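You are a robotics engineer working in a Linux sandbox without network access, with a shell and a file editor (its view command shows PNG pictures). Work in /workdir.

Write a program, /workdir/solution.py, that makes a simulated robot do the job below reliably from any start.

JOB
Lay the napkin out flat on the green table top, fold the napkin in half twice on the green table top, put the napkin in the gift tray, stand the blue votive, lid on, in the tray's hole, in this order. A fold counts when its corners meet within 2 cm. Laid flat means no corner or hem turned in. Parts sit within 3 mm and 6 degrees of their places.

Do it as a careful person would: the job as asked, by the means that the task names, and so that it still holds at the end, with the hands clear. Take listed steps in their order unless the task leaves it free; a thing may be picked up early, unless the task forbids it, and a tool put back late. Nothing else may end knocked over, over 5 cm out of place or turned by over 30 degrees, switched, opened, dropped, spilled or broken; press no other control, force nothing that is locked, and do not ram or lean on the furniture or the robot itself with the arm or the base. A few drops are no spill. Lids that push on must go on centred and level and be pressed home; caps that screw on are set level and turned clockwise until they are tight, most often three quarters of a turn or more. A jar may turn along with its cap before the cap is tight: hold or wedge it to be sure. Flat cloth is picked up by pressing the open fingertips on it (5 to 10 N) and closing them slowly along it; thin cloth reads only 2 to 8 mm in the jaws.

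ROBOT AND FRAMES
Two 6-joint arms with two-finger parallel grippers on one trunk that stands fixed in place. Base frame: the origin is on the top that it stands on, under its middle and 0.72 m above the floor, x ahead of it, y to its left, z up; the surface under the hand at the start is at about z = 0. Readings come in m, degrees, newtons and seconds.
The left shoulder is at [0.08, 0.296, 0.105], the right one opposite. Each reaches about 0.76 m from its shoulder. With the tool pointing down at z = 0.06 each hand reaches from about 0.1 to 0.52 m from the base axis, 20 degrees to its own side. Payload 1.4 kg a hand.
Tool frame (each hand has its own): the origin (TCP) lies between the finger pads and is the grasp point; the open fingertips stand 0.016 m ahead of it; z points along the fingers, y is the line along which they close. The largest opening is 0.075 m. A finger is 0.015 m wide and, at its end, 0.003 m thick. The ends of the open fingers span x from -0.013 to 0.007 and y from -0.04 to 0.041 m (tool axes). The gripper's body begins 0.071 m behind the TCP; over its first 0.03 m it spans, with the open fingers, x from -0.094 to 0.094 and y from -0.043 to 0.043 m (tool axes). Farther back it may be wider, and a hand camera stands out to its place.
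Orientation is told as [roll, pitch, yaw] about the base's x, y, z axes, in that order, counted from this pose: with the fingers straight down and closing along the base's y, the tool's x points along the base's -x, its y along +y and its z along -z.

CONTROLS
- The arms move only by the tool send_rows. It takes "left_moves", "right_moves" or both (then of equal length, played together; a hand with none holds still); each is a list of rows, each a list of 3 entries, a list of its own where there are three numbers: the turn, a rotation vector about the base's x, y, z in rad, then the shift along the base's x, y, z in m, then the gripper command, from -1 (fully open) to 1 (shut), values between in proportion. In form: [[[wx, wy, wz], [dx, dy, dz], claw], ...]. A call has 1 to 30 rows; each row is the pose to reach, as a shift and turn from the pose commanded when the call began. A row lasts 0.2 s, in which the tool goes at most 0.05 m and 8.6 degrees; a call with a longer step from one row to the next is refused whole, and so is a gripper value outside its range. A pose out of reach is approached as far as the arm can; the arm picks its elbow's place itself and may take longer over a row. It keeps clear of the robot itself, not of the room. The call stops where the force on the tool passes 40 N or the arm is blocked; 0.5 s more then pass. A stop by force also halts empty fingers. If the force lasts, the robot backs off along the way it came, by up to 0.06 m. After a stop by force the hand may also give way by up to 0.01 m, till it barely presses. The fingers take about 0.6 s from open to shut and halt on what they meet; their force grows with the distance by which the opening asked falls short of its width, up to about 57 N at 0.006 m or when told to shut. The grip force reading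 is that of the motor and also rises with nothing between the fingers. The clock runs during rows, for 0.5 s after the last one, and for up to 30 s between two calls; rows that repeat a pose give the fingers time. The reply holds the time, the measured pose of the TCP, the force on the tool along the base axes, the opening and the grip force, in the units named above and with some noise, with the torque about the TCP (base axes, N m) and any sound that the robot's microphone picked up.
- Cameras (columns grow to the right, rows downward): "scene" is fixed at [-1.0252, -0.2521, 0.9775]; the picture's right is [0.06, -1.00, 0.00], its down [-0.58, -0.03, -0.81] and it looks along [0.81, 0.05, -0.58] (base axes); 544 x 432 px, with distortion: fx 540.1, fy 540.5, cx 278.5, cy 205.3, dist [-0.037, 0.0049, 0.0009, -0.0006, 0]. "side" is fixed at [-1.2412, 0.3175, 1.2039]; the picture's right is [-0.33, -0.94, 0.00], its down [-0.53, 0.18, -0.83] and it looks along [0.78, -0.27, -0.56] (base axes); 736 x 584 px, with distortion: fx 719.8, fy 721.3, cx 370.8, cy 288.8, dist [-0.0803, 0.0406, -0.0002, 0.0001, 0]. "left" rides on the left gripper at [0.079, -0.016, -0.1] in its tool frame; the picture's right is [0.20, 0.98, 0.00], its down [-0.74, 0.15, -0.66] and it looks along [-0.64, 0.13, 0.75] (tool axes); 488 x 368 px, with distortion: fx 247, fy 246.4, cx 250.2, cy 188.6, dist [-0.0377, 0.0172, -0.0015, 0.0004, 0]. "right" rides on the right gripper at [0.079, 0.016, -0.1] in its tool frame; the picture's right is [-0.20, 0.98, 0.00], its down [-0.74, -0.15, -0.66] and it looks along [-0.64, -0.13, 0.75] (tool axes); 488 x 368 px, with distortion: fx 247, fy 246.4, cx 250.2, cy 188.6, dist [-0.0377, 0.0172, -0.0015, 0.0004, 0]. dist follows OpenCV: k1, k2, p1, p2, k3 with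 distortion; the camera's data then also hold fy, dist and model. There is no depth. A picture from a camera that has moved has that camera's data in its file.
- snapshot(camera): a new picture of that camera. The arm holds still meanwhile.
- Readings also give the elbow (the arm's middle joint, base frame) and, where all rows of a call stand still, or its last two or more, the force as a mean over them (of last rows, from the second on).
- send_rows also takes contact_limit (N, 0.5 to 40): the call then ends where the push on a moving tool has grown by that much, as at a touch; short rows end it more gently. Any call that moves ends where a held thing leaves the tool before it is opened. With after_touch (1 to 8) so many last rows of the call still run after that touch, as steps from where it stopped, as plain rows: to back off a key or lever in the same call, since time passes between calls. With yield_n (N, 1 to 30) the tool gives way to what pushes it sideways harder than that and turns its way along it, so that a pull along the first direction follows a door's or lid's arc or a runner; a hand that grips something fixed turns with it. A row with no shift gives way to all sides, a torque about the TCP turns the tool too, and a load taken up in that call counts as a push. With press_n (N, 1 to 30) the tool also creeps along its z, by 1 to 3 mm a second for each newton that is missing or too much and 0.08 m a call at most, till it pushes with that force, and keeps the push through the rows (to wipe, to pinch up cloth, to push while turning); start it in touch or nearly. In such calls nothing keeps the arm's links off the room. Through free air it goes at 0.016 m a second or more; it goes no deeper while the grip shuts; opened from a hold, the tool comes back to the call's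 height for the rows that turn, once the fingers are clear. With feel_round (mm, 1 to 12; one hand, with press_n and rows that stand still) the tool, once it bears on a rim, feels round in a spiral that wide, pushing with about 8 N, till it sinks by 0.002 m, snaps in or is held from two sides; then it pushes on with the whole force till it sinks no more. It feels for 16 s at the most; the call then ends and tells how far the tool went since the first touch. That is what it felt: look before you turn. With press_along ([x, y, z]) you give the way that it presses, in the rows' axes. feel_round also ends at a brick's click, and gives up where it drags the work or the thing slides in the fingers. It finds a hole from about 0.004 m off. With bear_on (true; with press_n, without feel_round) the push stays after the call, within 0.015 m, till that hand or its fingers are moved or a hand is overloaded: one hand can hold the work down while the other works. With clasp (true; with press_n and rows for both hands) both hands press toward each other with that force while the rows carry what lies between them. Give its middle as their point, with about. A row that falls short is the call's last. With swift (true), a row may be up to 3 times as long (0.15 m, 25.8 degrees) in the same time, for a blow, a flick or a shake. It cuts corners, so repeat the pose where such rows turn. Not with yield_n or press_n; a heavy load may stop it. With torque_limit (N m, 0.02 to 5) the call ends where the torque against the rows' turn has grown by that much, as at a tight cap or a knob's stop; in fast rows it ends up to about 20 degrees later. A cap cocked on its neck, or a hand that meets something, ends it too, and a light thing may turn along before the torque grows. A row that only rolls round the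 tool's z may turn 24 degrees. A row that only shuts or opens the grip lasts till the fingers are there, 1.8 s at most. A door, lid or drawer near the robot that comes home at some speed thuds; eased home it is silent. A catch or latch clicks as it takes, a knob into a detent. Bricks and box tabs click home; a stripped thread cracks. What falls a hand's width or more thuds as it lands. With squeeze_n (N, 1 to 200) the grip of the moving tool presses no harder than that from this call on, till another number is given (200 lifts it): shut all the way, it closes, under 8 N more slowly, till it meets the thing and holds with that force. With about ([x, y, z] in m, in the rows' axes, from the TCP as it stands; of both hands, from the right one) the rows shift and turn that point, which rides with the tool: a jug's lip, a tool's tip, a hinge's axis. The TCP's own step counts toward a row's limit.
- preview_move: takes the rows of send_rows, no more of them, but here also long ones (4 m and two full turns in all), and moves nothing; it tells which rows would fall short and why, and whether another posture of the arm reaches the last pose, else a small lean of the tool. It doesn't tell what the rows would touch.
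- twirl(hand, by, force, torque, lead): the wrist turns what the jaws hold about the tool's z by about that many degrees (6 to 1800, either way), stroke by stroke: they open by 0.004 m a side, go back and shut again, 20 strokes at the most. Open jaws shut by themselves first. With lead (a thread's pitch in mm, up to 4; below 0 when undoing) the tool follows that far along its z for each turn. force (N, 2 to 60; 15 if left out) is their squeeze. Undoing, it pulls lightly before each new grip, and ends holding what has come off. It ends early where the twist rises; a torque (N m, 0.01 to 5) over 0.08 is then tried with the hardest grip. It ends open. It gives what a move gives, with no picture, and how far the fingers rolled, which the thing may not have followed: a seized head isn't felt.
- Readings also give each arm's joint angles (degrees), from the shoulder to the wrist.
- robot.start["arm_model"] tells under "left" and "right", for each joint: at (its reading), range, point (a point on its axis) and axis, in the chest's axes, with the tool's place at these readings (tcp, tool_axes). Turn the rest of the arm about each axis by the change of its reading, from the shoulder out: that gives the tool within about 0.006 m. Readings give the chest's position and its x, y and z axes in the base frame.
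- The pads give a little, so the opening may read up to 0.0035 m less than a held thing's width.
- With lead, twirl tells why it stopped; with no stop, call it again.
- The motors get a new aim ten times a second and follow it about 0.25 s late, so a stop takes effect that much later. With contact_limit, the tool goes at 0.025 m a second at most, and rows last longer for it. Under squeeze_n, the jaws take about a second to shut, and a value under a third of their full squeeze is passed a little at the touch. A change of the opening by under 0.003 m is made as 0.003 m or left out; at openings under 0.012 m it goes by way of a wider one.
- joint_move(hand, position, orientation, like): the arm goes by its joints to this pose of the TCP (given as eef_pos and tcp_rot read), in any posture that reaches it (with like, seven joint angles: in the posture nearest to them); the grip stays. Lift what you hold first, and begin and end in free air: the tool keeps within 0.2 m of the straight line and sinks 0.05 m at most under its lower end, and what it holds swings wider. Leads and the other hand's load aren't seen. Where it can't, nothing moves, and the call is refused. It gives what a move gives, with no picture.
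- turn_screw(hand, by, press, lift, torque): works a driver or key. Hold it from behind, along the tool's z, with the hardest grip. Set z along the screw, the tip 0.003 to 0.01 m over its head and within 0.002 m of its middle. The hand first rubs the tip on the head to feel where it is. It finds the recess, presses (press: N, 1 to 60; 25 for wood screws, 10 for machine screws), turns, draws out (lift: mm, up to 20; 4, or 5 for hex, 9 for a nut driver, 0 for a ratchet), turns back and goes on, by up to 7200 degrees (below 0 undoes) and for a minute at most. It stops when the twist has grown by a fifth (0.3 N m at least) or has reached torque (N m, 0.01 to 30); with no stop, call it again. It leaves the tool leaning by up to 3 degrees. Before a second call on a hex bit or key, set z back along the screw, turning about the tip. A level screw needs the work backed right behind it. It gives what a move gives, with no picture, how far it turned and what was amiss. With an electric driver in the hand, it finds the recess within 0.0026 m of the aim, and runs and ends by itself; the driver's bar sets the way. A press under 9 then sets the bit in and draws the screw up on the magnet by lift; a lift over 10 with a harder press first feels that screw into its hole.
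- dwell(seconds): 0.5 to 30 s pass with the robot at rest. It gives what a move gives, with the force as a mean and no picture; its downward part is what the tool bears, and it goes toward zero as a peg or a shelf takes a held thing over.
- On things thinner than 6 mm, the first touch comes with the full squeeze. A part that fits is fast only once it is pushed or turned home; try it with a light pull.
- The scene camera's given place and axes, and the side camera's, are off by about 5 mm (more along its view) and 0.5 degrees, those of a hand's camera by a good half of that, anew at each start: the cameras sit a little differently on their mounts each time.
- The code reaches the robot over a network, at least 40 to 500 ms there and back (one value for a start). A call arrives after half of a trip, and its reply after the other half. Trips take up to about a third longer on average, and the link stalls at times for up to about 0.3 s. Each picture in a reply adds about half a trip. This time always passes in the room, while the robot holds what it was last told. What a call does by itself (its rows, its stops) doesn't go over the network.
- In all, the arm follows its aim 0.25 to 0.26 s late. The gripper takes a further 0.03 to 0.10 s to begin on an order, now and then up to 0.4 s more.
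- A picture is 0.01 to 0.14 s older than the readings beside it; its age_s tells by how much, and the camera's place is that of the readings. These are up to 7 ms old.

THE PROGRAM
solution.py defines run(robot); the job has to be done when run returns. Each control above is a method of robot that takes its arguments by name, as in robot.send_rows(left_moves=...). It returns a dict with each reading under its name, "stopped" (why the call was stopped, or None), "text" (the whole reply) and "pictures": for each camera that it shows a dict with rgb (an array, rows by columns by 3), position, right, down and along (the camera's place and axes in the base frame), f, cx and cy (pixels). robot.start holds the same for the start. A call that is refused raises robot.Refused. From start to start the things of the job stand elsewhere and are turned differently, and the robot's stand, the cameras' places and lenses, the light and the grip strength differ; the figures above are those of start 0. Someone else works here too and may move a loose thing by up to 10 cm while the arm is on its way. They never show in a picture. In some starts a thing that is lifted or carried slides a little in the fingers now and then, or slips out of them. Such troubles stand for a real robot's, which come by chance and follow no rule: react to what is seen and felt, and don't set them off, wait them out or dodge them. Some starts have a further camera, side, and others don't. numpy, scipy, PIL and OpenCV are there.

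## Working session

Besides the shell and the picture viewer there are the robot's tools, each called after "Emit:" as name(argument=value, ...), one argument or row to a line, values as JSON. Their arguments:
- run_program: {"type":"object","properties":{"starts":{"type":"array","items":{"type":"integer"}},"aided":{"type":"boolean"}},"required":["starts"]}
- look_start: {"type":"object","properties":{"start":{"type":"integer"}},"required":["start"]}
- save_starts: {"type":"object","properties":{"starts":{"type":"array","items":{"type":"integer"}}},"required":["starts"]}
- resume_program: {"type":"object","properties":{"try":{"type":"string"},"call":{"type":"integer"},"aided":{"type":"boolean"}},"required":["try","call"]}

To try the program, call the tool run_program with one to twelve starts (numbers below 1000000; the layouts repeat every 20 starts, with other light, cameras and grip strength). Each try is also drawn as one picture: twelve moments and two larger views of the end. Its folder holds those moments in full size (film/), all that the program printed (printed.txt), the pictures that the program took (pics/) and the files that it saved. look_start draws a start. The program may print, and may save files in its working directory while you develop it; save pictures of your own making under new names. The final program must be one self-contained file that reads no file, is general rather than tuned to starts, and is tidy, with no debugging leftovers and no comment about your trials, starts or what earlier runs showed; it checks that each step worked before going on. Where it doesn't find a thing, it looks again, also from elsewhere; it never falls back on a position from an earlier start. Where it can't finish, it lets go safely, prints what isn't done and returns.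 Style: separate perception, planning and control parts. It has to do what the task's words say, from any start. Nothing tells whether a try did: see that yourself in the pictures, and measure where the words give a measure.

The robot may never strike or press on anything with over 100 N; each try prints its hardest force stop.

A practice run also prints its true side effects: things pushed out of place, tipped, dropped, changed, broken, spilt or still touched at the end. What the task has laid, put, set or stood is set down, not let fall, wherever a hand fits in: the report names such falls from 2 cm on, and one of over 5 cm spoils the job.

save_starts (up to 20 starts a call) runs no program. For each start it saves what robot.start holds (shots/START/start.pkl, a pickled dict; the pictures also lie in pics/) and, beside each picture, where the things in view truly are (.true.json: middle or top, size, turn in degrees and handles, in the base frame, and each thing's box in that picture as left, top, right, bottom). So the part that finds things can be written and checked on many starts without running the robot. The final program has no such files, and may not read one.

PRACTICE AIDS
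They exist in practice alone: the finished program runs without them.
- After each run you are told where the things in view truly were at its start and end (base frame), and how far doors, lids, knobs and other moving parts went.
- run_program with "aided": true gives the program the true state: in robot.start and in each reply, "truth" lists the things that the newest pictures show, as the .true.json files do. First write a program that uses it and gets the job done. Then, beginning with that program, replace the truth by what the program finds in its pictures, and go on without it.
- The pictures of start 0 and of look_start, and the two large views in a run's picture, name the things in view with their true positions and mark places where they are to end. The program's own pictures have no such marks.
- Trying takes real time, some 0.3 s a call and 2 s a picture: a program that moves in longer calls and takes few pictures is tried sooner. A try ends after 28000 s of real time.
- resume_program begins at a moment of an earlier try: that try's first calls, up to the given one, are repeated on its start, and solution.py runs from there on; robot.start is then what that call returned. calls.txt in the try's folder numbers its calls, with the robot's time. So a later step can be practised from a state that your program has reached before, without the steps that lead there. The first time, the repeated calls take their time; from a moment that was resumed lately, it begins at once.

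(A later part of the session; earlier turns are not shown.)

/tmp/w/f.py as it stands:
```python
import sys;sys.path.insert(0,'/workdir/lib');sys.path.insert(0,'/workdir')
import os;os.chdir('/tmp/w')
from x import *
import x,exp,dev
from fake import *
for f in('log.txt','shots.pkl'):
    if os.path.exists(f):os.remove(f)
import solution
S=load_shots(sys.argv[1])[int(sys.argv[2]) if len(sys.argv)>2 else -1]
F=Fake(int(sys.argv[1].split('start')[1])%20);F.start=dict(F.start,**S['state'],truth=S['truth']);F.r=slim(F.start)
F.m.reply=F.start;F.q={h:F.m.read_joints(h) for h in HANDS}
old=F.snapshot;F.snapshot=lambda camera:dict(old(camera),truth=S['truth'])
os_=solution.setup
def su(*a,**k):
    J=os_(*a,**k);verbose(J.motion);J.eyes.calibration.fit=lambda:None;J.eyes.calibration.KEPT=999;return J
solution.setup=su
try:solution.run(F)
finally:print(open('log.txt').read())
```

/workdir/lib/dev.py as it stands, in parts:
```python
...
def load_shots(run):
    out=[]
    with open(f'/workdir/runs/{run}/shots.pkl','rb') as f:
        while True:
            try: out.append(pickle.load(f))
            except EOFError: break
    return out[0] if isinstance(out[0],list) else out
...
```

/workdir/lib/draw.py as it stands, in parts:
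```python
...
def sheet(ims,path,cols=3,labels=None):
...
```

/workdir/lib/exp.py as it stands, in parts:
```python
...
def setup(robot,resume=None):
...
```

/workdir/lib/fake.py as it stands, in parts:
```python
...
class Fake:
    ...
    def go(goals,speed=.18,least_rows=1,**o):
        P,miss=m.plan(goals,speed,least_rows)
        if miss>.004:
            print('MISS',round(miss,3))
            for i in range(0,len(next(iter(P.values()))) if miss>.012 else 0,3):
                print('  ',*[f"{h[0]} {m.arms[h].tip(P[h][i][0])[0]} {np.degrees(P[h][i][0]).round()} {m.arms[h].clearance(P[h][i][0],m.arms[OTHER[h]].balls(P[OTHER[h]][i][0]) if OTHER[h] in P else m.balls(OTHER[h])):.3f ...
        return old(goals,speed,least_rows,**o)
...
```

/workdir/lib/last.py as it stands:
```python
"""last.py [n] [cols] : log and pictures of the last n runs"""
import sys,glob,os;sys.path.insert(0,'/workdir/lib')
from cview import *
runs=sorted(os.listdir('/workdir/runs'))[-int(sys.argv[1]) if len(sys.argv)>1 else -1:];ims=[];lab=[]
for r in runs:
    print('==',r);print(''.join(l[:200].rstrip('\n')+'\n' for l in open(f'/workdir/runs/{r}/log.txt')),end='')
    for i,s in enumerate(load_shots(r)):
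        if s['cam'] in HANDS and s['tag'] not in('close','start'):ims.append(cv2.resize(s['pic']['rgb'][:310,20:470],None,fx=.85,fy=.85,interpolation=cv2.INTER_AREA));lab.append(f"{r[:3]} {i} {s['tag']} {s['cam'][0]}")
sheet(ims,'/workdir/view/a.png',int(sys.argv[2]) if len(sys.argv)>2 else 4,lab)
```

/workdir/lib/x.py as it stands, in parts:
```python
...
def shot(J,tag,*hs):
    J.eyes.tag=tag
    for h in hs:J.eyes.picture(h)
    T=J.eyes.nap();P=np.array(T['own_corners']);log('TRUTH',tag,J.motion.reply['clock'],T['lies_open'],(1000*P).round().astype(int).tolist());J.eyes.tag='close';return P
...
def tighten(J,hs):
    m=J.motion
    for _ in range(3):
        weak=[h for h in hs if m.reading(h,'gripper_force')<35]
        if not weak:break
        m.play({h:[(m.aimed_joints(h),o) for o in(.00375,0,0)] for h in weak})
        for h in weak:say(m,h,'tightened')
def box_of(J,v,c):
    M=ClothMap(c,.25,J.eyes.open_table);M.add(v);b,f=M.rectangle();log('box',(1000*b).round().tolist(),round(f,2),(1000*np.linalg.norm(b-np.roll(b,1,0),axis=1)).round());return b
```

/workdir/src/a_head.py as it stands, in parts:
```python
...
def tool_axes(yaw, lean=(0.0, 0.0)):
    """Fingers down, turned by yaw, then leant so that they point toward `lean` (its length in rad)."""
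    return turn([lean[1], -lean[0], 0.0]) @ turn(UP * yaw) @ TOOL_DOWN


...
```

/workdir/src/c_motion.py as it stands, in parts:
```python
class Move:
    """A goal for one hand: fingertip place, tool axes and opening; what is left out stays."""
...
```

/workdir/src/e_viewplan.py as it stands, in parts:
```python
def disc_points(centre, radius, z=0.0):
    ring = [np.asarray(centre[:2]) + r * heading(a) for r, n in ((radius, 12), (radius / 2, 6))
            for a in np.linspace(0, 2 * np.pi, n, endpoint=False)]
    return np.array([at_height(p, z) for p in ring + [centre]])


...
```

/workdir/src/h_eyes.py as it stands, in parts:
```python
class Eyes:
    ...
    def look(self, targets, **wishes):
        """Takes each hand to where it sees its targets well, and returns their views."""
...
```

```bash
cd /workdir && cat src/j_grip.py src/k_flatplan.py src/m_hands.py src/p_job.py; which gcc cc g++ clang; python -c "import mujoco" ; python -c "import numba"; ls runs/026_start4 runs/027_start4
```

```text
YAWS = np.radians(np.arange(0, 360, 15))


def turned(vectors, angle):
    return vectors @ turn(UP * angle)[:2, :2].T


class Hold:
    """A place to pinch the cloth: the point where two edges meet, and the edges' inward normals.
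    `line` is the direction in which the cloth will be pulled taut from there."""

    OPENING = 0.036

    def __init__(self, point, inward, line, margin=0.010, corner=None):
        self.point, self.inward, self.line, self.margin, self.corner = np.array(point[:2]), inward, line, margin, corner
        self.normals = np.array([heading(inward - np.pi / 4), heading(inward + np.pi / 4)])

    @classmethod
    def at_corner(cls, corner, line):
        return cls(corner.point, bearing(corner.inward), line, corner=corner)

    def moved(self, point, angle):
        return Hold(point, self.inward + angle, self.line + angle, self.margin)

    def gather(self, yaw):
        """How the hand moves while it shuts, so that neither finger pulls at the rest of the cloth."""
        closing = np.stack([-np.sin(yaw), np.cos(yaw)], -1)
        return self.OPENING / 2 * np.abs(closing @ self.normals.T) @ self.normals

    def open_place(self, yaw):
        return self.point + self.margin * self.normals.sum(0) + self.gather(yaw)

    def shut_place(self, yaw):
        return self.open_place(yaw) + self.gather(yaw)


class Grips:
    """The postures in which a hand has both fingertips on the table at a hold, cheapest first."""

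    LEANS = np.radians([0, 8, -8, 16, -16, 24, -24, 31, -31, 38, -38, 45, -45])

    def __init__(self, arm, hold, yaws, neighbour=None):
        index, leans = (x.ravel() for x in np.meshgrid(np.arange(len(yaws)), self.LEANS))
        axes = turn(yaws[index, None] * UP) @ TOOL_DOWN @ turn(leans[:, None] * [0.0, 1.0, 0.0])
        q, reached = arm.reach(np.c_[hold.open_place(yaws[index]), np.full(len(index), 0.004)], axes)
        clearance = arm.clearance(q, neighbour)
        costs = (leans / np.radians(35)) ** 2 + 0.3 * (q[:, 5] / np.radians(100)) ** 4 + 20 * np.maximum(0.01 - clearance, 0)
        order = [i for i in np.argsort(costs) if reached[i] and clearance[i] > 0]
        self.q, self.axes, self.index, self.costs = q[order], axes[order], index[order], costs[order]

    def by_yaw(self, count):
        """For each yaw, the least cost and the grip that has it."""
        costs, choice = np.full(count, np.inf), np.zeros(count, int)
        costs[self.index[::-1]], choice[self.index[::-1]] = self.costs[::-1], np.arange(len(self.q))[::-1]
        return costs, choice


def paired_grips(arms, grips, count):
    """For each two yaws (left, right): the least cost of grips that leave room between the arms, and these grips."""
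    left, right = grips["left"], grips["right"]
    costs, choice = np.full((count, count), np.inf), np.zeros((count, count, 2), int)
    if len(left.q) and len(right.q):
        radii, a, b = arms["left"].chain.ball_radius, arms["left"].balls(left.q), arms["right"].balls(right.q)
        apart = cdist(a.reshape(-1, 3), b.reshape(-1, 3)).reshape(len(a), len(radii), len(b), len(radii))
        room = (apart - radii[:, None, None] - radii).min((1, 3)) - Arm.NEIGHBOUR_MARGIN
        total = np.where(room > 0.004, left.costs[:, None] + right.costs + 15 * np.maximum(0.025 - room, 0), np.inf)
        i, j = np.unravel_index(np.argsort(-total, axis=None), total.shape)
        costs[left.index[i], right.index[j]], choice[left.index[i], right.index[j]] = total[i, j], np.c_[i, j]
    return costs, choice


class Carry:
    """Grips that take the cloth at `holds` and lay it down at `goals`, each hand turning with it.
    `cost` is infinite if there are none."""

    TWIST_COST = 0.25        # for a hand that turns one step more or less than the cloth

    def __init__(self, arms, holds, goals):
        self.holds, self.goals, count = holds, goals, len(YAWS)
        turns = {h: goals[h].inward - holds[h].inward for h in holds}
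        take = {h: Grips(arms[h], holds[h], YAWS) for h in holds}
        lay = {h: Grips(arms[h], goals[h], YAWS + turns[h]) for h in holds}
        if len(holds) == 2:
            (take_costs, take_choice), (lay_costs, lay_choice) = (paired_grips(arms, g, count) for g in (take, lay))
            hands = HANDS
        else:
            hands = tuple(holds)
            (take_costs, take_choice), (lay_costs, lay_choice) = (g[hands[0]].by_yaw(count) for g in (take, lay))
        for axis, hand in enumerate(hands):
            start, end = arms[hand].facing(holds[hand].point), arms[hand].facing(goals[hand].point)
            wound_up = np.abs(wrap(YAWS - start) + turns[hand] + start - end) > np.radians(170)
            np.moveaxis(take_costs, axis, 0)[wound_up] = np.inf
        twists = list(itertools.product((0, -1, 1, -2, 2), repeat=len(hands)))
        totals = np.array([take_costs + np.roll(lay_costs, np.negative(t), range(len(hands))) + self.TWIST_COST * np.dot(t, t)
                           for t in twists])
        twist, *first = np.unravel_index(np.argmin(totals), totals.shape)
        self.cost = float(totals.min())
        if np.isfinite(self.cost):
            last = (np.array(first) + twists[twist]) % count
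            self.take = {h: take[h].q[i] for h, i in zip(hands, np.atleast_1d(take_choice[tuple(first)]))}
            self.lay = {h: lay[h].axes[i] for h, i in zip(hands, np.atleast_1d(lay_choice[tuple(last)]))}
NEAR_EDGE, FAR_EDGE = 0.064, 0.366       # the flat napkin's edges, between the mast and the sill


class Spread:
    """Two holds on one edge, the cloth lying to the left of the way from the first to the second. They are
    surely `width` apart on the cloth, and at most `widest`. `promise` tells how much spreading them will do."""

    def __init__(self, first, second, width, widest, promise):
        self.first, self.second, self.width, self.widest, self.promise = first, second, width, widest, promise
        self.carry = self.edge = None

    def plan(self, arms):
        """Chooses the hands, and with them whether the held edge is laid down near or far."""
        line = bearing(self.second.point - self.first.point)
        for hands, edge, laid_line in ((HANDS, NEAR_EDGE, -np.pi / 2), (HANDS[::-1], FAR_EDGE, np.pi / 2)):
            swing = wrap(laid_line - line)
            if abs(swing) < np.radians(115):
                holds = dict(zip(hands, (self.first, self.second)))
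                goals = {h: hold.moved([edge, SIGN[h] * self.widest / 2], swing + wrap(line + back - hold.line))
                         for (h, hold), back in zip(holds.items(), (0.0, np.pi))}
                carry = Carry(arms, holds, goals)
                if np.isfinite(carry.cost) and (self.carry is None or carry.cost < self.carry.cost):
                    self.carry, self.edge = carry, edge
        return self.promise / (1 + 0.03 * self.carry.cost) if self.carry else 0.0


def corner_pair_spreads(napkin, corners):
    """Spreads by two corners that may be neighbours."""
    for a, b in itertools.permutations(corners, 2):
        apart = np.linalg.norm(b.point - a.point)
        if not 0.1 < apart < SIDE + 0.015:
            continue
        edge = napkin.edge_from(a, 0)
        off = np.linalg.norm(edge - b.point, axis=1)
        traced = np.argmin(off) * TopView.CELL if len(edge) and off.min() < 0.01 else None
        stripes_agree = (a.hemmed_side, b.hemmed_side) == ((0, 1) if a.hem == b.hem else (1, 0))
        line = bearing(b.point - a.point)
        lines = bearing(a.sides[0]), bearing(b.sides[1])
        askew = max(abs(wrap(lines[0] - line)), abs(wrap(lines[1] - line - np.pi)))
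        if askew > np.radians(100) or not (stripes_agree or traced):
            continue
        whole = traced is not None and traced > SIDE - 0.02
        promise = (a.score * b.score) ** 0.3 * (1.5 if whole else 0.9) * (1.0 if stripes_agree else 0.55)
        width = SIDE if whole and stripes_agree else min(apart, SIDE)
        yield Spread(Hold.at_corner(a, lines[0]), Hold.at_corner(b, lines[1]), width, SIDE, promise / (1 + 0.15 * askew))


def edge_spreads(napkin, corners):
    """Spreads by a corner and a place farther along one of its edges: they bare the edge on its other side."""
    for corner, side in itertools.product(corners, (0, 1)):
        edge = napkin.edge_from(corner, side)
        distance = np.linalg.norm(edge - corner.point, axis=1)
        for width in (0.15, 0.185, 0.22, 0.26):
            i = np.argmax(distance > width) if len(edge) else 0
            if not 20 < i < len(edge) - 5:
                break
            line, tangent = bearing(edge[i] - corner.point), bearing(edge[i + 5] - edge[i - 20])
            sense = 1 - 2 * side
            bend = sense * wrap(line - bearing(corner.sides[side]))
            if np.radians(-15) < bend < np.radians(36):
                holds = Hold.at_corner(corner, line), Hold(edge[i], tangent + sense * 0.75 * np.pi, line + np.pi, 0.014)
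                promise = corner.score ** 0.6 * (0.55 + width) * (1 - (bend / np.radians(48)) ** 2)
                yield Spread(*holds[::sense], width, width, promise)


def best_spread(napkin, arms, least_promise):
    corners = [c for c in napkin.corners() if c.score > 0.2][:6]
    spreads = sorted([*corner_pair_spreads(napkin, corners), *edge_spreads(napkin, corners)], key=lambda s: -s.promise)
    best, best_worth = None, least_promise
    for spread in spreads[:10]:
        if spread.promise > best_worth:
            worth = spread.plan(arms)
            if worth > best_worth:
                best, best_worth = spread, worth
    return best


def best_streak(napkin, arms, tried):
    """The hand, hold and posture for picking the cloth up by one pointed place, not one that was `tried`."""
    options = []
    for corner in napkin.corners()[:6]:
        hold = Hold.at_corner(corner, bearing(corner.inward))
        stale = sum(np.linalg.norm(corner.point - point) < 0.02 for point in tried)
        for hand, arm in arms.items():
            grips = Grips(arm, hold, YAWS)
            if len(grips.q):
                options.append((0.05 * grips.costs[0] + stale - corner.score, hand, hold, grips.q[0]))
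    return min(options, key=lambda option: option[0])[1:] if options else None
class Hands:
    """What the hands do with cloth."""

    PINCH_PRESS, RELEASE_PRESS = 6, 3
    THINNEST = 0.0004

    def __init__(self, motion, eyes):
        self.motion, self.eyes = motion, eyes

    def park(self, hand):
        motion, arm = self.motion, self.motion.arms[hand]
        point = at_height(arm.chain.foot + [0.14, SIGN[hand] * 0.12], 0.16)
        if np.linalg.norm(motion.aim(hand)[0] - point) > 0.01:
            motion.travel({hand: arm.reach(point, arm.easy_axes(point, arm.facing(point))[None])[0][0]}, FULL_OPENING)

    def holds_cloth(self, hand):
        return self.THINNEST < self.motion.reading(hand, "opening") < 0.02

    def hover(self, hand, q, height=0.085):
        """Brings the open hand above where it is in posture q."""
        motion, arm = self.motion, self.motion.arms[hand]
        point, axes = arm.tip(q)
        above, miss = arm.follow(point + UP * height, axes, q, motion.balls(OTHER[hand]))
        return miss < 0.02 and not motion.travel(hand, above, FULL_OPENING, floor=height - 0.01)

    def look_again(self, hand, hold):
        """The hold as the hand sees it from close by; None if the cloth is no longer there."""
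        view = ClothView(self.eyes.picture(hand), hold.point, 0.08, self.eyes.open_table)
        near = [c for c in view.corners() if np.linalg.norm(c.point - hold.point) < 0.025] if hold.corner else []
        if near:
            corner = min(near, key=lambda c: np.linalg.norm(c.point - hold.point) - 0.02 * c.score)
            return Hold(corner.point, hold.inward, hold.line, hold.margin, corner)
        return None if view.at(view.table, [hold.point + 0.035 * heading(hold.inward)])[0] > 0.5 else hold

    def touch_down(self, places):
        self.motion.go({h: Move(at_height(p, -0.008)) for h, p in places.items()}, speed=0.025, contact_limit=4)

    def press(self, moves, force):
        """Plays the moves of fingers that stand on the table, keeping up their push."""
        self.motion.go({h: [Move(opening=self.motion.opening[h]), *m] for h, m in moves.items()},
                       least_rows=3, rest=1, press_n=force, press_along=[0, 0, -1])

    def pinch(self, hand, hold, q):
        """Pinches up the cloth; returns the hold as it was taken, or None."""
        motion, axes = self.motion, self.motion.arms[hand].tip(q)[1]
        hold = self.look_again(hand, hold) if self.hover(hand, q) else None
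        if hold is None:
            return None
        yaw = yaw_of(axes)
        start, end = hold.open_place(yaw), hold.shut_place(yaw)
        motion.go({hand: [Move(at_height(start, 0.045), axes, Hold.OPENING), Move(at_height(start, 0.009))]}, speed=0.12)
        self.touch_down({hand: start})
        z = motion.aim(hand)[0][2]
        self.press({hand: [Move(at_height((start + end) / 2, z), opening=Hold.OPENING / 2), Move(at_height(end, z), opening=0.0)]},
                   self.PINCH_PRESS)
        return hold if self.holds_cloth(hand) else None

    def unpinch(self, shifts):
        """Sets the shut fingers on the table and opens them there while the hands shift, which smooths the pinch out."""
        motion = self.motion
        self.touch_down({h: motion.aim(h)[0] for h in shifts})
        self.press({h: [Move(motion.aim(h)[0] + at_height(shift, 0.0) * share, opening=(Hold.OPENING + 0.004) * share)
                        for share in (0.5, 1.0)] for h, shift in shifts.items()}, self.RELEASE_PRESS)
        motion.go({h: Move(motion.aim(h)[0] + UP * 0.06) for h in shifts}, speed=0.12)

    def put_down(self):
        """Lowers whatever the hands hold to the table and lets go."""
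        motion = self.motion
        for hand in HANDS:
            if motion.opening[hand] < 0.02:
                point, axes = motion.aim(hand)
                low = np.array([np.clip(point[0], 0.13, 0.3), point[1], 0.01])
                if self.holds_cloth(hand):
                    motion.go({hand: Move(low, motion.arms[hand].easy_axes(low, yaw_of(axes)))})
                motion.go({hand: Move(opening=Hold.OPENING)}, least_rows=3)
                motion.go({hand: Move(motion.aim(hand)[0] + UP * 0.05)})

    def easy_move(self, hand, point, yaw):
        """A move to the point with a yaw as near to that one as the wrist allows."""
        arm, point = self.motion.arms[hand], np.array(point, float)
        facing = arm.facing(point)
        return Move(point, arm.easy_axes(point, facing + np.clip(wrap(yaw - facing), -1.8, 1.8)))

    def streak(self, hand, hold, q):
        """Hangs the cloth from one pinch and draws it out along the table."""
        self.park(OTHER[hand])
        if self.pinch(hand, hold, q):
            motion, sign = self.motion, SIGN[hand]
            point, axes = motion.aim(hand)
            yaw = yaw_of(axes) - sign * np.pi / 2 - hold.inward
            way = [(-0.12, 0.46), (-0.08, 0.39), (0.1, 0.2), (0.27, 0.04), (0.32, 0.007)]
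            moves = [self.easy_move(hand, [0.22, sign * y, z], yaw) for y, z in way]
            lift = self.easy_move(hand, at_height(point, 0.12), yaw_of(axes))
            if not (motion.go({hand: [lift, moves[0]]}, speed=0.22, rest=1) or motion.go({hand: moves[1:]}, speed=0.22)):
                self.unpinch({hand: np.zeros(2)})
                return True
        self.put_down()
        return False

    def pinch_both(self, carry):
        """Pinches at both holds, first with the hand that is out."""
        first = min(HANDS, key=lambda h: abs(self.motion.aim(h)[0][1]))
        self.park(OTHER[first])
        return all(self.pinch(h, carry.holds[h], carry.take[h]) for h in (first, OTHER[first]))

    def spread(self, spread):
        """Hangs the cloth from two pinches, draws it taut and lays it down."""
        if self.pinch_both(spread.carry) and self._hang_and_lay(spread):
            self.unpinch({h: -1.15 * goal.gather(yaw_of(spread.carry.lay[h])) for h, goal in spread.carry.goals.items()})
            return True
        self.put_down()
        return False

    def _hang_and_lay(self, spread):
        motion, carry = self.motion, spread.carry
        points, yaws = ({h: part(motion.aim(h)) for h in HANDS} for part in (lambda a: a[0], lambda a: yaw_of(a[1])))
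        ends = {h: carry.goals[h].shut_place(yaw_of(carry.lay[h])) for h in HANDS}
        turns = {h: carry.goals[h].inward - carry.holds[h].inward for h in HANDS}
        line, middle = (points["left"] - points["right"])[:2], (points["left"] + points["right"])[:2] / 2
        widest = ends["left"][1] - ends["right"][1] - 0.004
        gap = widest - (spread.widest - spread.width)
        hang = np.array([0.375 if spread.edge == NEAR_EDGE else 0.068, 0.0])
        height = 0.32 if spread.widest == SIDE else 0.36

        def both(centre, z, gap, done=1.0):
            across = gap / 2 * heading(np.pi / 2 + (1 - done) * wrap(bearing(line) - np.pi / 2))
            return {h: self.easy_move(h, at_height(centre + SIGN[h] * across, z), yaws[h] + done * turns[h]) for h in HANDS}

        def through(*stages, **options):
            return motion.go({h: [stage[h] for stage in stages] for h in HANDS}, **options)

        first_gap, over = min(np.linalg.norm(line), gap), np.array([0.21, 0.0])
        if through({h: Move(points[h] + UP * 0.04) for h in HANDS}, both((2 * middle + over) / 3, 0.15, first_gap, 0.35),
                   both((middle + 2 * over) / 3, 0.25, (first_gap + gap) / 2, 0.7), both(over, height, gap), speed=0.2):
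            return False
        if gap < widest - 0.002:
            through(both(over, height, widest), contact_limit=6)
            gap = min(motion.tip("left")[0][1] - motion.tip("right")[0][1] - 0.008, widest)
        ends = {h: np.array([ends[h][0], SIGN[h] * gap / 2]) for h in HANDS}
        start = both(hang, height, gap)
        return not (through(start, speed=0.15, rest=3) or through(
            {h: Move(at_height(start[h].point, 0.3)) for h in HANDS},
            {h: Move(at_height(0.95 * ends[h] + 0.05 * start[h].point[:2], 0.022), carry.lay[h]) for h in HANDS},
            {h: Move(at_height(ends[h], 0.008)) for h in HANDS}, speed=0.2))
class Job:
    """The steps of the job, each checked by looking."""

    def __init__(self, motion, eyes):
        self.motion, self.eyes = motion, eyes
        self.hands = Hands(motion, eyes)

    def survey(self, targets, least_views=1):
        """Looks at the napkin until its whole outline has been seen."""
        napkin = ClothMap([0.2, 0.0], 0.4, self.eyes.open_table)
        hand = min(HANDS, key=lambda h: abs(self.motion.aim(h)[0][1] - targets[:, 1].mean()))
        for count in range(1, 5):
            self.hands.park(OTHER[hand])
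            napkin.add(self.eyes.look(hand, targets))
            rim = napkin.unseen_rim()
            if napkin.area < 0.004:
                targets = disc_points([0.2, SIGN[hand] * 0.15], 0.25)
            elif len(rim) >= 60:
                targets = np.vstack([napkin.points[::len(napkin.points) // 8], rim[::len(rim) // 24]])
            elif count >= least_views:
                break
            if count < least_views or napkin.area < 0.004 or targets[:, 1].mean() * SIGN[hand] < -0.12:
                hand = OTHER[hand]
        return napkin

    @staticmethod
    def lies_flat(napkin):
        box, filled = napkin.rectangle()
        sides = np.linalg.norm(box - np.roll(box, 1, 0), axis=1)
        corners = [c.point for c in napkin.corners() if c.score > 0.35]
        return (filled > 0.93 and np.all(np.abs(sides - SIDE) < 0.014) and len(corners) >= 4
                and cdist(box, corners).min(1).max() < 0.016)

    def flatten(self):
        scene = ClothView(self.eyes.scene, [0.2, 0.0], 0.4, self.eyes.open_table, z=0.02)
        napkin = self.survey(disc_points(scene.points[scene.cloth].mean(0), 0.15), least_views=2)
        tried = []
        for _ in range(self.ROUNDS):
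            if self.lies_flat(napkin):
                return napkin
            spread = best_spread(napkin, self.motion.arms, 0.25)
            if spread:
                self.hands.spread(spread)
                targets = disc_points([0.21, 0.0], 0.19)
            else:
                hand, hold, q = best_streak(napkin, self.motion.arms, tried)
                tried = [] if self.hands.streak(hand, hold, q) else tried + [hold.point]
                targets = np.vstack([disc_points([0.22, SIGN[hand] * y], 0.1) for y in (0.0, 0.2)])
            napkin = self.survey(targets)
        return napkin
    ROUNDS = 4
runs/026_start4:
calls.txt
film
film.png
log.txt
pics
printed.txt
shots.pkl
solution.py

runs/027_start4:
calls.txt
film
film.png
log.txt
pics
printed.txt
shots.pkl
solution.pywhich: no gcc in (/usr/local/sbin:/usr/local/bin:/usr/sbin:/usr/bin:/sbin:/bin)
which: no cc in (/usr/local/sbin:/usr/local/bin:/usr/sbin:/usr/bin:/sbin:/bin)
which: no g++ in (/usr/local/sbin:/usr/local/bin:/usr/sbin:/usr/bin:/sbin:/bin)
which: no clang in (/usr/local/sbin:/usr/local/bin:/usr/sbin:/usr/bin:/sbin:/bin)
Traceback (most recent call last):
  File "<string>", line 1, in <module>
    import numba
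ModuleNotFoundError: No module named 'numba'
```

```bash
cd /workdir && cat runs/026_start4/log.txt runs/027_start4/log.txt | cut -c1-200; python - <<'E'
import sys;sys.path.insert(0,'lib')
from cview import *
ims=[];lab=[]
for r in ('026_start4','027_start4'):
    for i,s in enumerate(load_shots(r)):
        if s['cam'] in HANDS and s['tag'] not in('close','start'):ims.append(cv2.resize(s['pic']['rgb'][:310,20:470],None,fx=.85,fy=.85,interpolation=cv2.INTER_AREA));lab.append(f"{r[:3]} {i} {s['tag']} {s['cam'][0]}")
sheet(ims,'view/a.png',4,lab)
E
```

```text
tightened right 366.5 aim [0.249 0.003 0.095] tip [0.249 0.002 0.095] F [-0.1, -0.3, 0.6] open 0.0024 54.2 
TRUTH top 369.1 0.07 [[319, 32, 3], [315, 87, 23], [319, 87, 22], [328, 20, 20]]
TRUTH end 372.9 0.24 [[320, 16, 1], [322, -4, 7], [322, 1, 8], [329, -17, 1]]
TRUTH fold2 383.2 0.26 [[320, 16, 1], [322, -4, 6], [323, 0, 7], [329, -17, 1]]
box [[166.0, -164.0], [330.0, -163.0], [329.0, 12.0], [165.0, 11.0]] 0.89 [175. 164. 175. 164.]
down right 391.5 aim [ 0.248 -0.133  0.006] tip [ 0.248 -0.134  0.006] F [-0.8, 0.6, 1.3] open 0.039 0.1 
pinched right 394.9 aim [ 0.244 -0.12   0.003] tip [ 0.244 -0.12   0.003] F [0.8, -3.0, 9.2] open 0.0086 27.4 
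tightened right 397.0 aim [ 0.244 -0.12   0.003] tip [ 0.244 -0.122  0.004] F [-0.3, -0.7, 4.1] open 0.0064 53.7 
TRUTH pinched 397.0 0.24 [[318, 15, 1], [321, -8, 5], [321, -5, 6], [329, -18, 1]]
TRUTH up 400.3 0.09 [[318, -55, 28], [316, -31, 53], [317, -31, 54], [307, -99, 8]]
TRUTH over 406.0 0.09 [[283, -614, 28], [273, -591, 51], [276, -589, 52], [283, -646, 8]]
TRUTH laid 409.7 0.21 [[277, -631, 9], [273, -609, 17], [280, -611, 12], [283, -649, 6]]
released right 414.6 aim [ 0.21  -0.746  0.01 ] tip [ 0.21  -0.746  0.01 ] F [-1.7, 4.5, 3.3] open 0.0444 0.4 
TRUTH tray 419.7 0.21 [[277, -634, 9], [274, -612, 17], [281, -613, 12], [284, -652, 6]]
tightened right 366.3 aim [0.249 0.003 0.095] tip [0.249 0.002 0.095] F [2.0, 1.2, 0.3] open 0.0024 54.0 
TRUTH top 369.3 0.08 [[278, 21, 21], [307, 36, 46], [308, 36, 46], [277, -1, 34]]
TRUTH hang 378.9 0.08 [[277, 26, 21], [307, 40, 46], [308, 41, 46], [276, 3, 33]]
[0.247 0.019 0.154] [ 0.096  0.67  -0.736]
TRUTH 0.155 381.1 0.08 [[276, 3, 1], [306, 21, 22], [307, 22, 22], [272, -16, 9]]
[ 0.247 -0.002  0.14 ] [ 0.097  0.671 -0.735]
TRUTH 0.14 383.4 0.1 [[275, 1, 1], [314, 21, 12], [315, 21, 11], [275, -21, 1]]
[ 0.246 -0.022  0.124] [ 0.097  0.671 -0.735]
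TRUTH 0.125 385.5 0.12 [[274, 1, 1], [317, 19, 3], [318, 19, 2], [272, -22, 1]]
[ 0.247 -0.042  0.11 ] [ 0.099  0.672 -0.734]
TRUTH 0.11 387.7 0.15 [[271, 0, 1], [322, 20, 1], [324, 22, 1], [264, -23, 3]]
[ 0.247 -0.071  0.087] [ 0.038  0.674 -0.738]
TRUTH 0.085 389.9 0.18 [[272, -2, 1], [322, 21, 1], [324, 24, 1], [260, -26, 4]]
[ 0.246 -0.113  0.05 ] [ 0.056  0.672 -0.739]
TRUTH 0.05 392.3 0.22 [[275, -19, 2], [321, 2, 1], [322, 4, 1], [265, -50, 4]]
[ 0.247 -0.147  0.021] [ 0.077  0.669 -0.739]
TRUTH 0.02 394.4 0.24 [[280, -28, 5], [323, -25, 6], [324, -22, 7], [271, -74, 1]]
[ 0.247 -0.176  0.013] [ 0.081  0.602 -0.794]
TRUTH 0.012 396.6 0.24 [[283, -52, 4], [324, -54, 7], [325, -52, 8], [273, -100, 1]]
TRUTH free 400.6 0.26 [[283, -52, 4], [325, -54, 7], [326, -52, 8], [273, -100, 1]]
```

View /workdir/view/a.png

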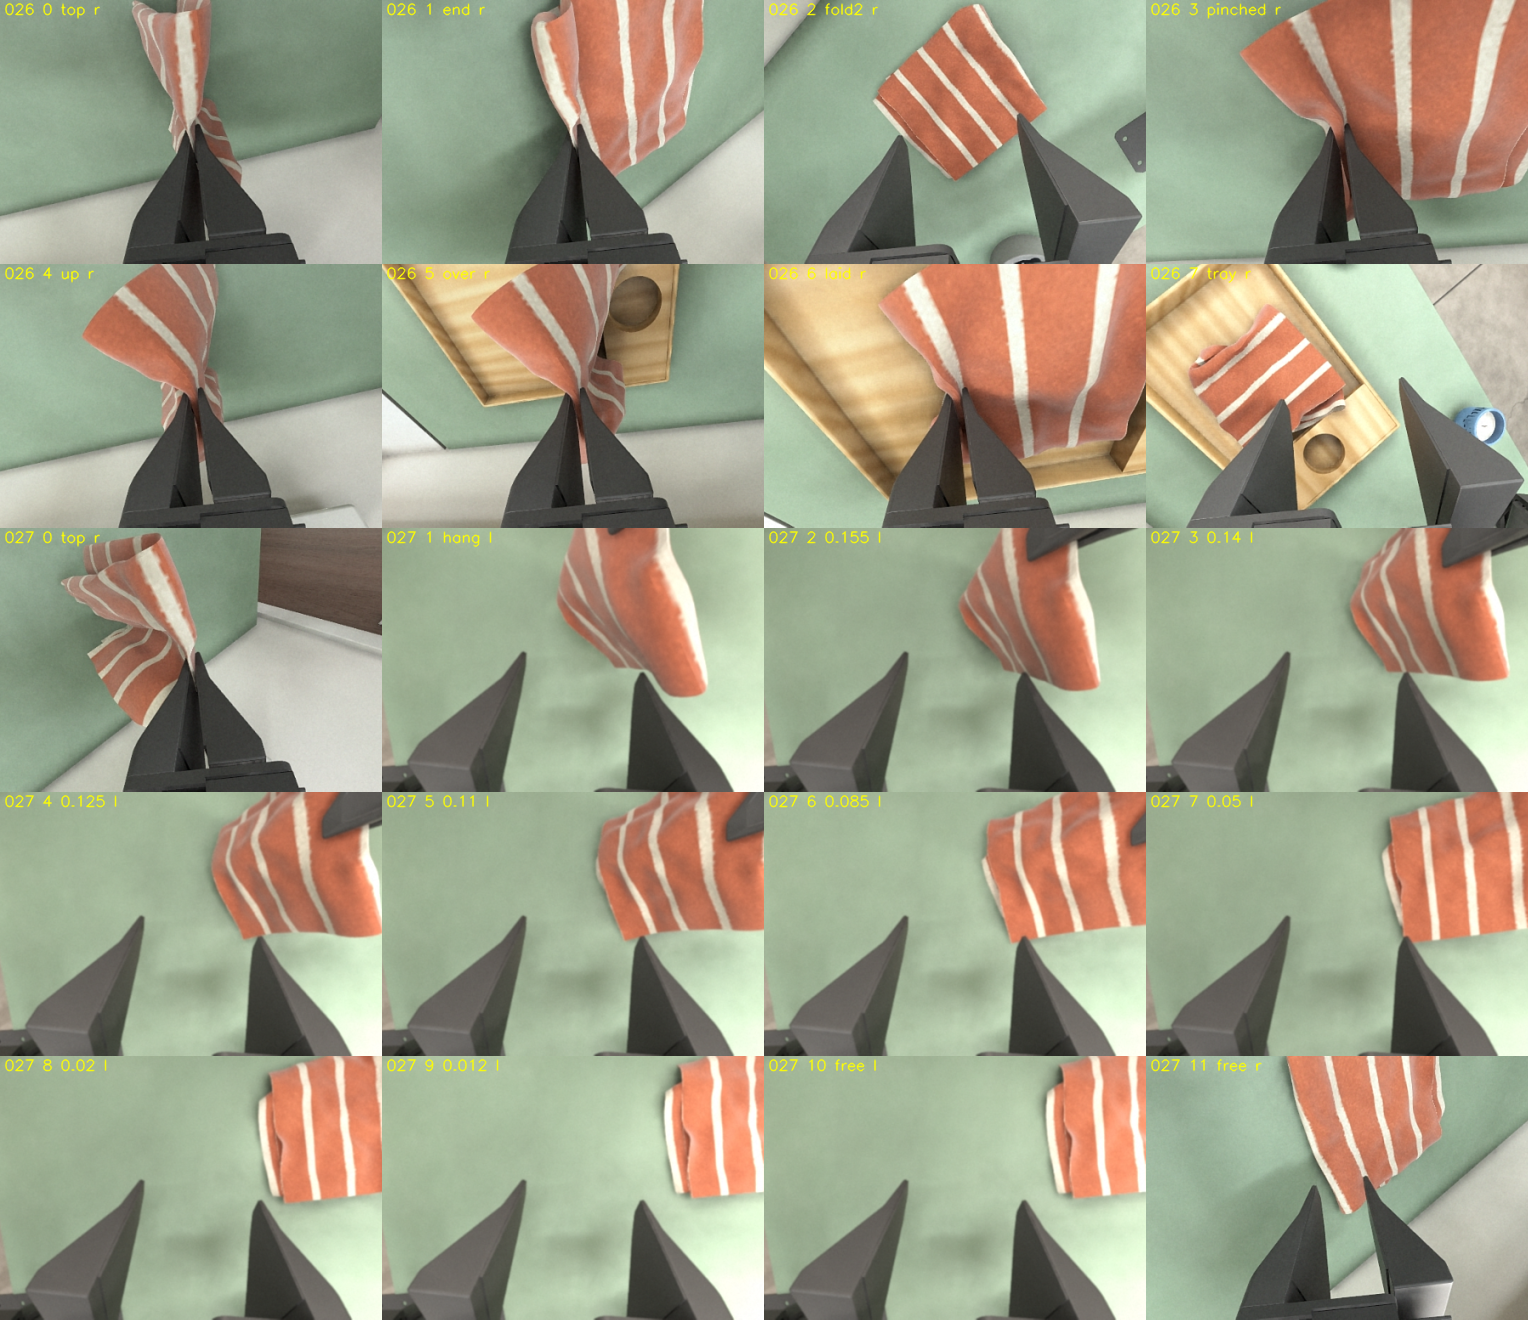

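```bash
cd /workdir && cat runs/026_start4/solution.py; grep -n "" runs/025_start4/solution.py | head -30; cut -c1-170 runs/025_start4/log.txt | head -12
```

```text
import sys; sys.path.insert(0,'/workdir/lib')
from x import *
def run(robot):
    J=setup(robot,'013_start4');m,e,H=J.motion,J.eyes,J.hands;e.tag='close';h=Rr
    tighten(J,[h]);c=np.array([.246,.0])
    mv=lambda y,z,ax=None,x=c[0]:Move([x,y,z],m.arms[Rr].easy_axes(np.array([x,y,z]),0) if ax is None else ax)
    m.go({Rr:[mv(c[1]+.01,.15),mv(.06,.15)]},speed=.12,rest=2);shot(J,'top',Rr)
    m.go({Rr:[mv(.03,.12,tool_axes(0,[0,.4])),mv(-.10,.027,tool_axes(0,[0,.6])),mv(-.125,.014,tool_axes(0,[0,.6]))]},speed=.15);shot(J,'end',Rr)
    m.go({Rr:Move(m.aim(Rr)[0]-[0,.012,0],opening=.03)},least_rows=4)
    m.go({Rr:Move(m.aim(Rr)[0]+[0,-.03,.06])})
    e.tag='fold2';v=e.look({Rr:disc_points([c[0],-.07],.11)})[0];shot(J,'fold2');b=box_of(J,v,[.24,-.07])
    s=b[np.argsort(b[:,1])[:2]];s=s[np.argsort(s[:,0])];yaw=bearing(s[1]-s[0]);inw=heading(yaw+np.pi/2);a=s.mean(0)+inw*(.011+.02)
    pinch2(J,{h:a},{h:a+inw*.02},{h:tool_axes(yaw)},opening=.04);tighten(J,[h]);shot(J,'pinched',h)
    p=m.aim(h)[0];ez=lambda x,y,z,yw:Move([x,y,z],m.arms[h].easy_axes(np.array([x,y,z]),yw))
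    m.go({h:[ez(*(p[:2]+inw*.02),.06,yaw),ez(*(p[:2]+inw*.06),.17,yaw)]},speed=.12);shot(J,'up',h)
    m.go({h:[ez(.28,-.3,.18,0),ez(.23,-.5,.18,0),ez(.21,-.63,.17,0)]},speed=.18,rest=2);shot(J,'over',h)
    m.go({h:[ez(.21,-.63,.125,0),ez(.21,-.66,.095,0),Move([.21,-.72,.03],tool_axes(0)),Move([.21,-.737,.013])]},speed=.12);shot(J,'laid',h)
    press(J,{h:[Move(m.aim(h)[0]+np.array([0,-.022*s,0]),opening=.044*s) for s in(.4,.7,1)]},3);say(m,h,'released')
    m.go({h:Move(m.aim(h)[0]+UP*.08)})
    e.tag='tray';e.look({h:disc_points([.21,-.68],.14)});shot(J,'tray')
1:import sys; sys.path.insert(0,'/workdir/lib')
2:from x import *
3:def run(robot):
4:    J=setup(robot,'013_start4');m,e,H=J.motion,J.eyes,J.hands;e.tag='close';h=Rr
5:    log(robot.start['text'][:900])
6:    Z=[0,0,0]
7:    def rows(name,claws,**o):
8:        r=robot.send_rows(right_moves=[[Z,Z,c] for c in claws],**o);m.reply=r;log(name,r['clock'],r['right_opening'],r['right_gripper_force'],r['right_force'],r['stopped'],r['text'].split('\n')[0][:100])
9:    rows('shut',[1]*5)
10:    rows('.9 then 1',[.9,1,1,1])
11:    rows('squeeze 50',[1]*4,squeeze_n=50)
12:    rows('squeeze 200',[1]*4,squeeze_n=200)
13:    rows('.7 then 1',[.7,1,1,1])
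14:    shot(J,'shut',h);m.commanded[h]=m.read_joints(h)
15:    m.go({h:Move(at_height(m.aim(h)[0],.1))},speed=.08);say(m,h);shot(J,'up',h)
clock: 341.0
left_eef_pos: [0.2027, 0.4129, 0.1743]
left_tcp_rot: [-0.1, -1.8, 41.8]
left_force: [0.4, 0.0, 0.1]
left_wrist_torque: [0.02, -0.02, -0.04]
left_opening: 0.0746
left_gripper_force: 0.1
left_joint angles: [-39.0, -10.6, 0.0, 102.6, 86.2, 90.0, 2.8]
left_elbow: [0.0381, 0.282, 0.3651]
right_eef_pos: [0.2452, 0.0003, 0.0194]
right_tcp_rot: [-0.7, 1.1, -0.2]
right_force: [0.5, 1.9, 8.4]
```

```bash
cd /workdir && cat >> lib/x.py <<'E'
import os
def variant(name):
    n=0
    while True:
        try: os.makedirs(f'/workdir/data/var/{name}/{n}');log('VARIANT',n);return n
        except FileExistsError: n+=1
def spread_of(P): return round(1000*cdist(P[:,:2],P[:,:2]).max())
E
cat > solution.py <<'E'
import sys; sys.path.insert(0,'/workdir/lib')
from x import *
def run(robot):
    J=setup(robot,'013_start4');m,e,H=J.motion,J.eyes,J.hands;e.tag='close';h=Rr
    n=variant('a');lean=[-.7,-.35][n%2]
    tighten(J,[h]);x=.28
    mv=lambda y,z,l,x=x:Move([x,y,z],tool_axes(0,[0,l]))
    m.go({h:[mv(0,.15,0,.25),mv(-.17,.15,lean)]},speed=.15,rest=2);shot(J,'top',h);log(m.tip(h))
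    m.go({h:[mv(-.19,.12,lean),mv(-.22,.09,lean)]},speed=.12);shot(J,'land',h)
    m.go({h:[mv(-.31,.027,.3),mv(-.335,.014,.6)]},speed=.15);shot(J,'end',h)
    m.go({h:Move(m.aim(h)[0]-[0,.012,0],opening=.03)},least_rows=4)
    m.go({h:Move(m.aim(h)[0]+[0,-.03,.06])})
    e.tag='fold2';v=e.look({h:disc_points([x,-.27],.11)})[0];log(spread_of(shot(J,'fold2')));b=box_of(J,v,[x,-.27])
E
python /tmp/w/f.py 027_start4 0 2>&1 | tail -20; rm -rf data/var
```

```text
VARIANT 0
TRUTH top 372.8 0.08 [[278, 21, 21], [307, 36, 46], [308, 36, 46], [277, -1, 34]]
(array([ 0.28, -0.17,  0.15]), array([[-0.952, -0.046,  0.302],
       [-0.162,  0.914, -0.371],
       [-0.259, -0.403, -0.878]]))
TRUTH land 374.7 0.08 [[278, 21, 21], [307, 36, 46], [308, 36, 46], [277, -1, 34]]
TRUTH end 377.6 0.08 [[278, 21, 21], [307, 36, 46], [308, 36, 46], [277, -1, 34]]
TRUTH fold2 386.1 0.08 [[278, 21, 21], [307, 36, 46], [308, 36, 46], [277, -1, 34]]
48
box [[281.0, -178.0], [367.0, -139.0], [296.0, 17.0], [209.0, -23.0]] 0.59 [171.  95. 171.  95.]
```

```bash
cd /workdir && cat > solution.py <<'E'
import sys; sys.path.insert(0,'/workdir/lib')
from x import *
def run(robot):
    J=setup(robot,'013_start4');m,e,H=J.motion,J.eyes,J.hands;e.tag='close';h=Rr
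    n=variant('a');lean=[-.7,-.35][n%2]
    tighten(J,[h]);x=.26;y=-.28
    mv=lambda y,z,l,x=x:Move([x,y,z],tool_axes(0,[0,l]))
    m.go({h:[mv(0,.15,0,.25),mv(y+.1,.155,0),mv(y,.155,lean)]},speed=.15,rest=2);shot(J,'top',h);log(m.tip(h)[1][:,2])
    m.go({h:[mv(y-.02,.12,lean),mv(y-.05,.09,lean)]},speed=.12);shot(J,'land',h)
    m.go({h:[mv(y-.14,.027,.3),mv(y-.165,.014,.6)]},speed=.15);shot(J,'end',h)
    m.go({h:Move(m.aim(h)[0]-[0,.012,0],opening=.03)},least_rows=4)
    m.go({h:Move(m.aim(h)[0]+[0,-.03,.06])})
    e.tag='fold2';v=e.look({h:disc_points([x,y-.1],.11)})[0];log(spread_of(shot(J,'fold2')));b=box_of(J,v,[x,y-.1])
E
python /tmp/w/f.py 027_start4 0 2>&1 | tail -20|head -4; rm -rf data/var
```

```text
VARIANT 0
TRUTH top 374.2 0.08 [[278, 21, 21], [307, 36, 46], [308, 36, 46], [277, -1, 34]]
[ 0.222 -0.506 -0.834]
TRUTH land 375.9 0.08 [[278, 21, 21], [307, 36, 46], [308, 36, 46], [277, -1, 34]]
```

Emit:
resume_program(
  try="025_start4",
  call=152,
  aided=true,
)

```text
start 4: the program ran to its end; ended at 388 s after 11 calls; force stops 0; side effects: none; picture: runs/029_start4/film.png
truly, at the start (base frame, m): napkin middle [0.128, -0.039, 0.018], its own corners [[0.075, 0.053, 0.001], [0.171, 0.023, 0.004], [0.099, -0.104, 0.029], [0.119, 0.004, 0.044]], 22% lying open; green table top top [0.199, -0.32, 0.0], turned 90.0 degrees; gift tray top [0.21, -0.707, 0.005], turned 90.0 degrees; votive candle middle [0.012, -0.444, 0.027], turned 179.0 degrees; votive lid middle [0.015, -0.761, 0.015], turned 158.0 degrees; gift tray middle [0.21, -0.67, 0.014], turned -90.0 degrees; door lever middle [0.472, 0.561, 0.301], turned to -0.0 degrees (shut 0.0, open 40.0)
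truly, at the end (base frame, m): napkin middle [0.266, -0.401, 0.009], its own corners [[0.343, -0.348, 0.002], [0.344, -0.347, 0.016], [0.316, -0.32, 0.007], [0.351, -0.375, 0.001]], 23% lying open; green table top top [0.199, -0.32, 0.0], turned 90.0 degrees; gift tray top [0.21, -0.707, 0.005], turned 90.0 degrees; votive candle middle [0.012, -0.444, 0.027], turned 179.0 degrees; votive lid middle [0.015, -0.761, 0.015], turned 158.0 degrees; gift tray middle [0.21, -0.67, 0.014], turned -90.0 degrees; door lever middle [0.472, 0.561, 0.301], turned to -0.0 degrees (shut 0.0, open 40.0)
truly, parts that move: door lever turns from 0 (shut) to 40 (open) degrees: -0 at the start, -0 to -0 on the way, -0 at the end
```

Emit:
resume_program(
  try="025_start4",
  call=152,
  aided=true,
)

```text
start 4: the program ran to its end; ended at 387 s after 11 calls; force stops 0; side effects: none; picture: runs/030_start4/film.png
truly, at the start (base frame, m): napkin middle [0.128, -0.039, 0.018], its own corners [[0.075, 0.053, 0.001], [0.171, 0.023, 0.004], [0.099, -0.104, 0.029], [0.119, 0.004, 0.044]], 22% lying open; green table top top [0.199, -0.32, 0.0], turned 90.0 degrees; gift tray top [0.21, -0.707, 0.005], turned 90.0 degrees; votive candle middle [0.012, -0.444, 0.027], turned 179.0 degrees; votive lid middle [0.015, -0.761, 0.015], turned 158.0 degrees; gift tray middle [0.21, -0.67, 0.014], turned -90.0 degrees; door lever middle [0.472, 0.561, 0.301], turned to -0.0 degrees (shut 0.0, open 40.0)
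truly, at the end (base frame, m): napkin middle [0.267, -0.395, 0.007], its own corners [[0.341, -0.312, 0.004], [0.342, -0.328, 0.006], [0.325, -0.314, 0.012], [0.355, -0.343, 0.001]], 25% lying open; green table top top [0.199, -0.32, 0.0], turned 90.0 degrees; gift tray top [0.21, -0.707, 0.005], turned 90.0 degrees; votive candle middle [0.012, -0.444, 0.027], turned 179.0 degrees; votive lid middle [0.015, -0.761, 0.015], turned 158.0 degrees; gift tray middle [0.21, -0.67, 0.014], turned -90.0 degrees; door lever middle [0.472, 0.561, 0.301], turned to -0.0 degrees (shut 0.0, open 40.0)
truly, parts that move: door lever turns from 0 (shut) to 40 (open) degrees: -0 at the start, -0 to -0 on the way, -0 at the end
```

```bash
cd /workdir; ls -l --time-style=full-iso data/var/a | tail -2; python lib/last.py 2 4
```

```text
drwxr-xr-x 2 agent agent 4096 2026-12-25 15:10:15.834781094 +0000 0
drwxr-xr-x 2 agent agent 4096 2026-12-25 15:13:31.278790437 +0000 1
== 029_start4
VARIANT 0
tightened right 366.5 aim [0.249 0.003 0.095] tip [0.249 0.002 0.095] F [0.6, -0.6, 0.0] open 0.0024 54.0 
TRUTH top 370.9 0.1 [[323, -273, 6], [292, -260, 23], [296, -253, 20], [329, -259, 24]]
[ 0.226 -0.499 -0.836]
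TRUTH land 373.6 0.13 [[337, -356, 6], [307, -309, 2], [269, -279, 5], [345, -380, 3]]
TRUTH end 377.6 0.21 [[343, -348, 2], [343, -350, 20], [306, -316, 12], [351, -375, 1]]
TRUTH fold2 386.9 0.23 [[343, -348, 2], [344, -347, 16], [316, -320, 7], [351, -375, 1]]
65
box [[180.0, -481.0], [349.0, -481.0], [349.0, -320.0], [180.0, -320.0]] 0.88 [161. 169. 161. 169.]
== 030_start4
VARIANT 1
tightened right 366.3 aim [0.249 0.003 0.095] tip [0.249 0.002 0.095] F [2.0, 1.2, 0.3] open 0.0024 54.0 
TRUTH top 370.3 0.09 [[325, -278, 5], [293, -258, 23], [298, -251, 20], [332, -265, 23]]
[ 0.138 -0.343 -0.929]
TRUTH land 372.9 0.13 [[341, -309, 4], [341, -310, 8], [290, -267, 1], [354, -342, 1]]
TRUTH end 376.3 0.23 [[341, -312, 4], [342, -328, 7], [323, -313, 12], [355, -343, 1]]
TRUTH fold2 385.9 0.25 [[341, -312, 4], [342, -328, 6], [325, -314, 12], [355, -343, 1]]
42
box [[180.0, -477.0], [349.0, -483.0], [355.0, -318.0], [186.0, -311.0]] 0.89 [165. 169. 165. 169.]
```

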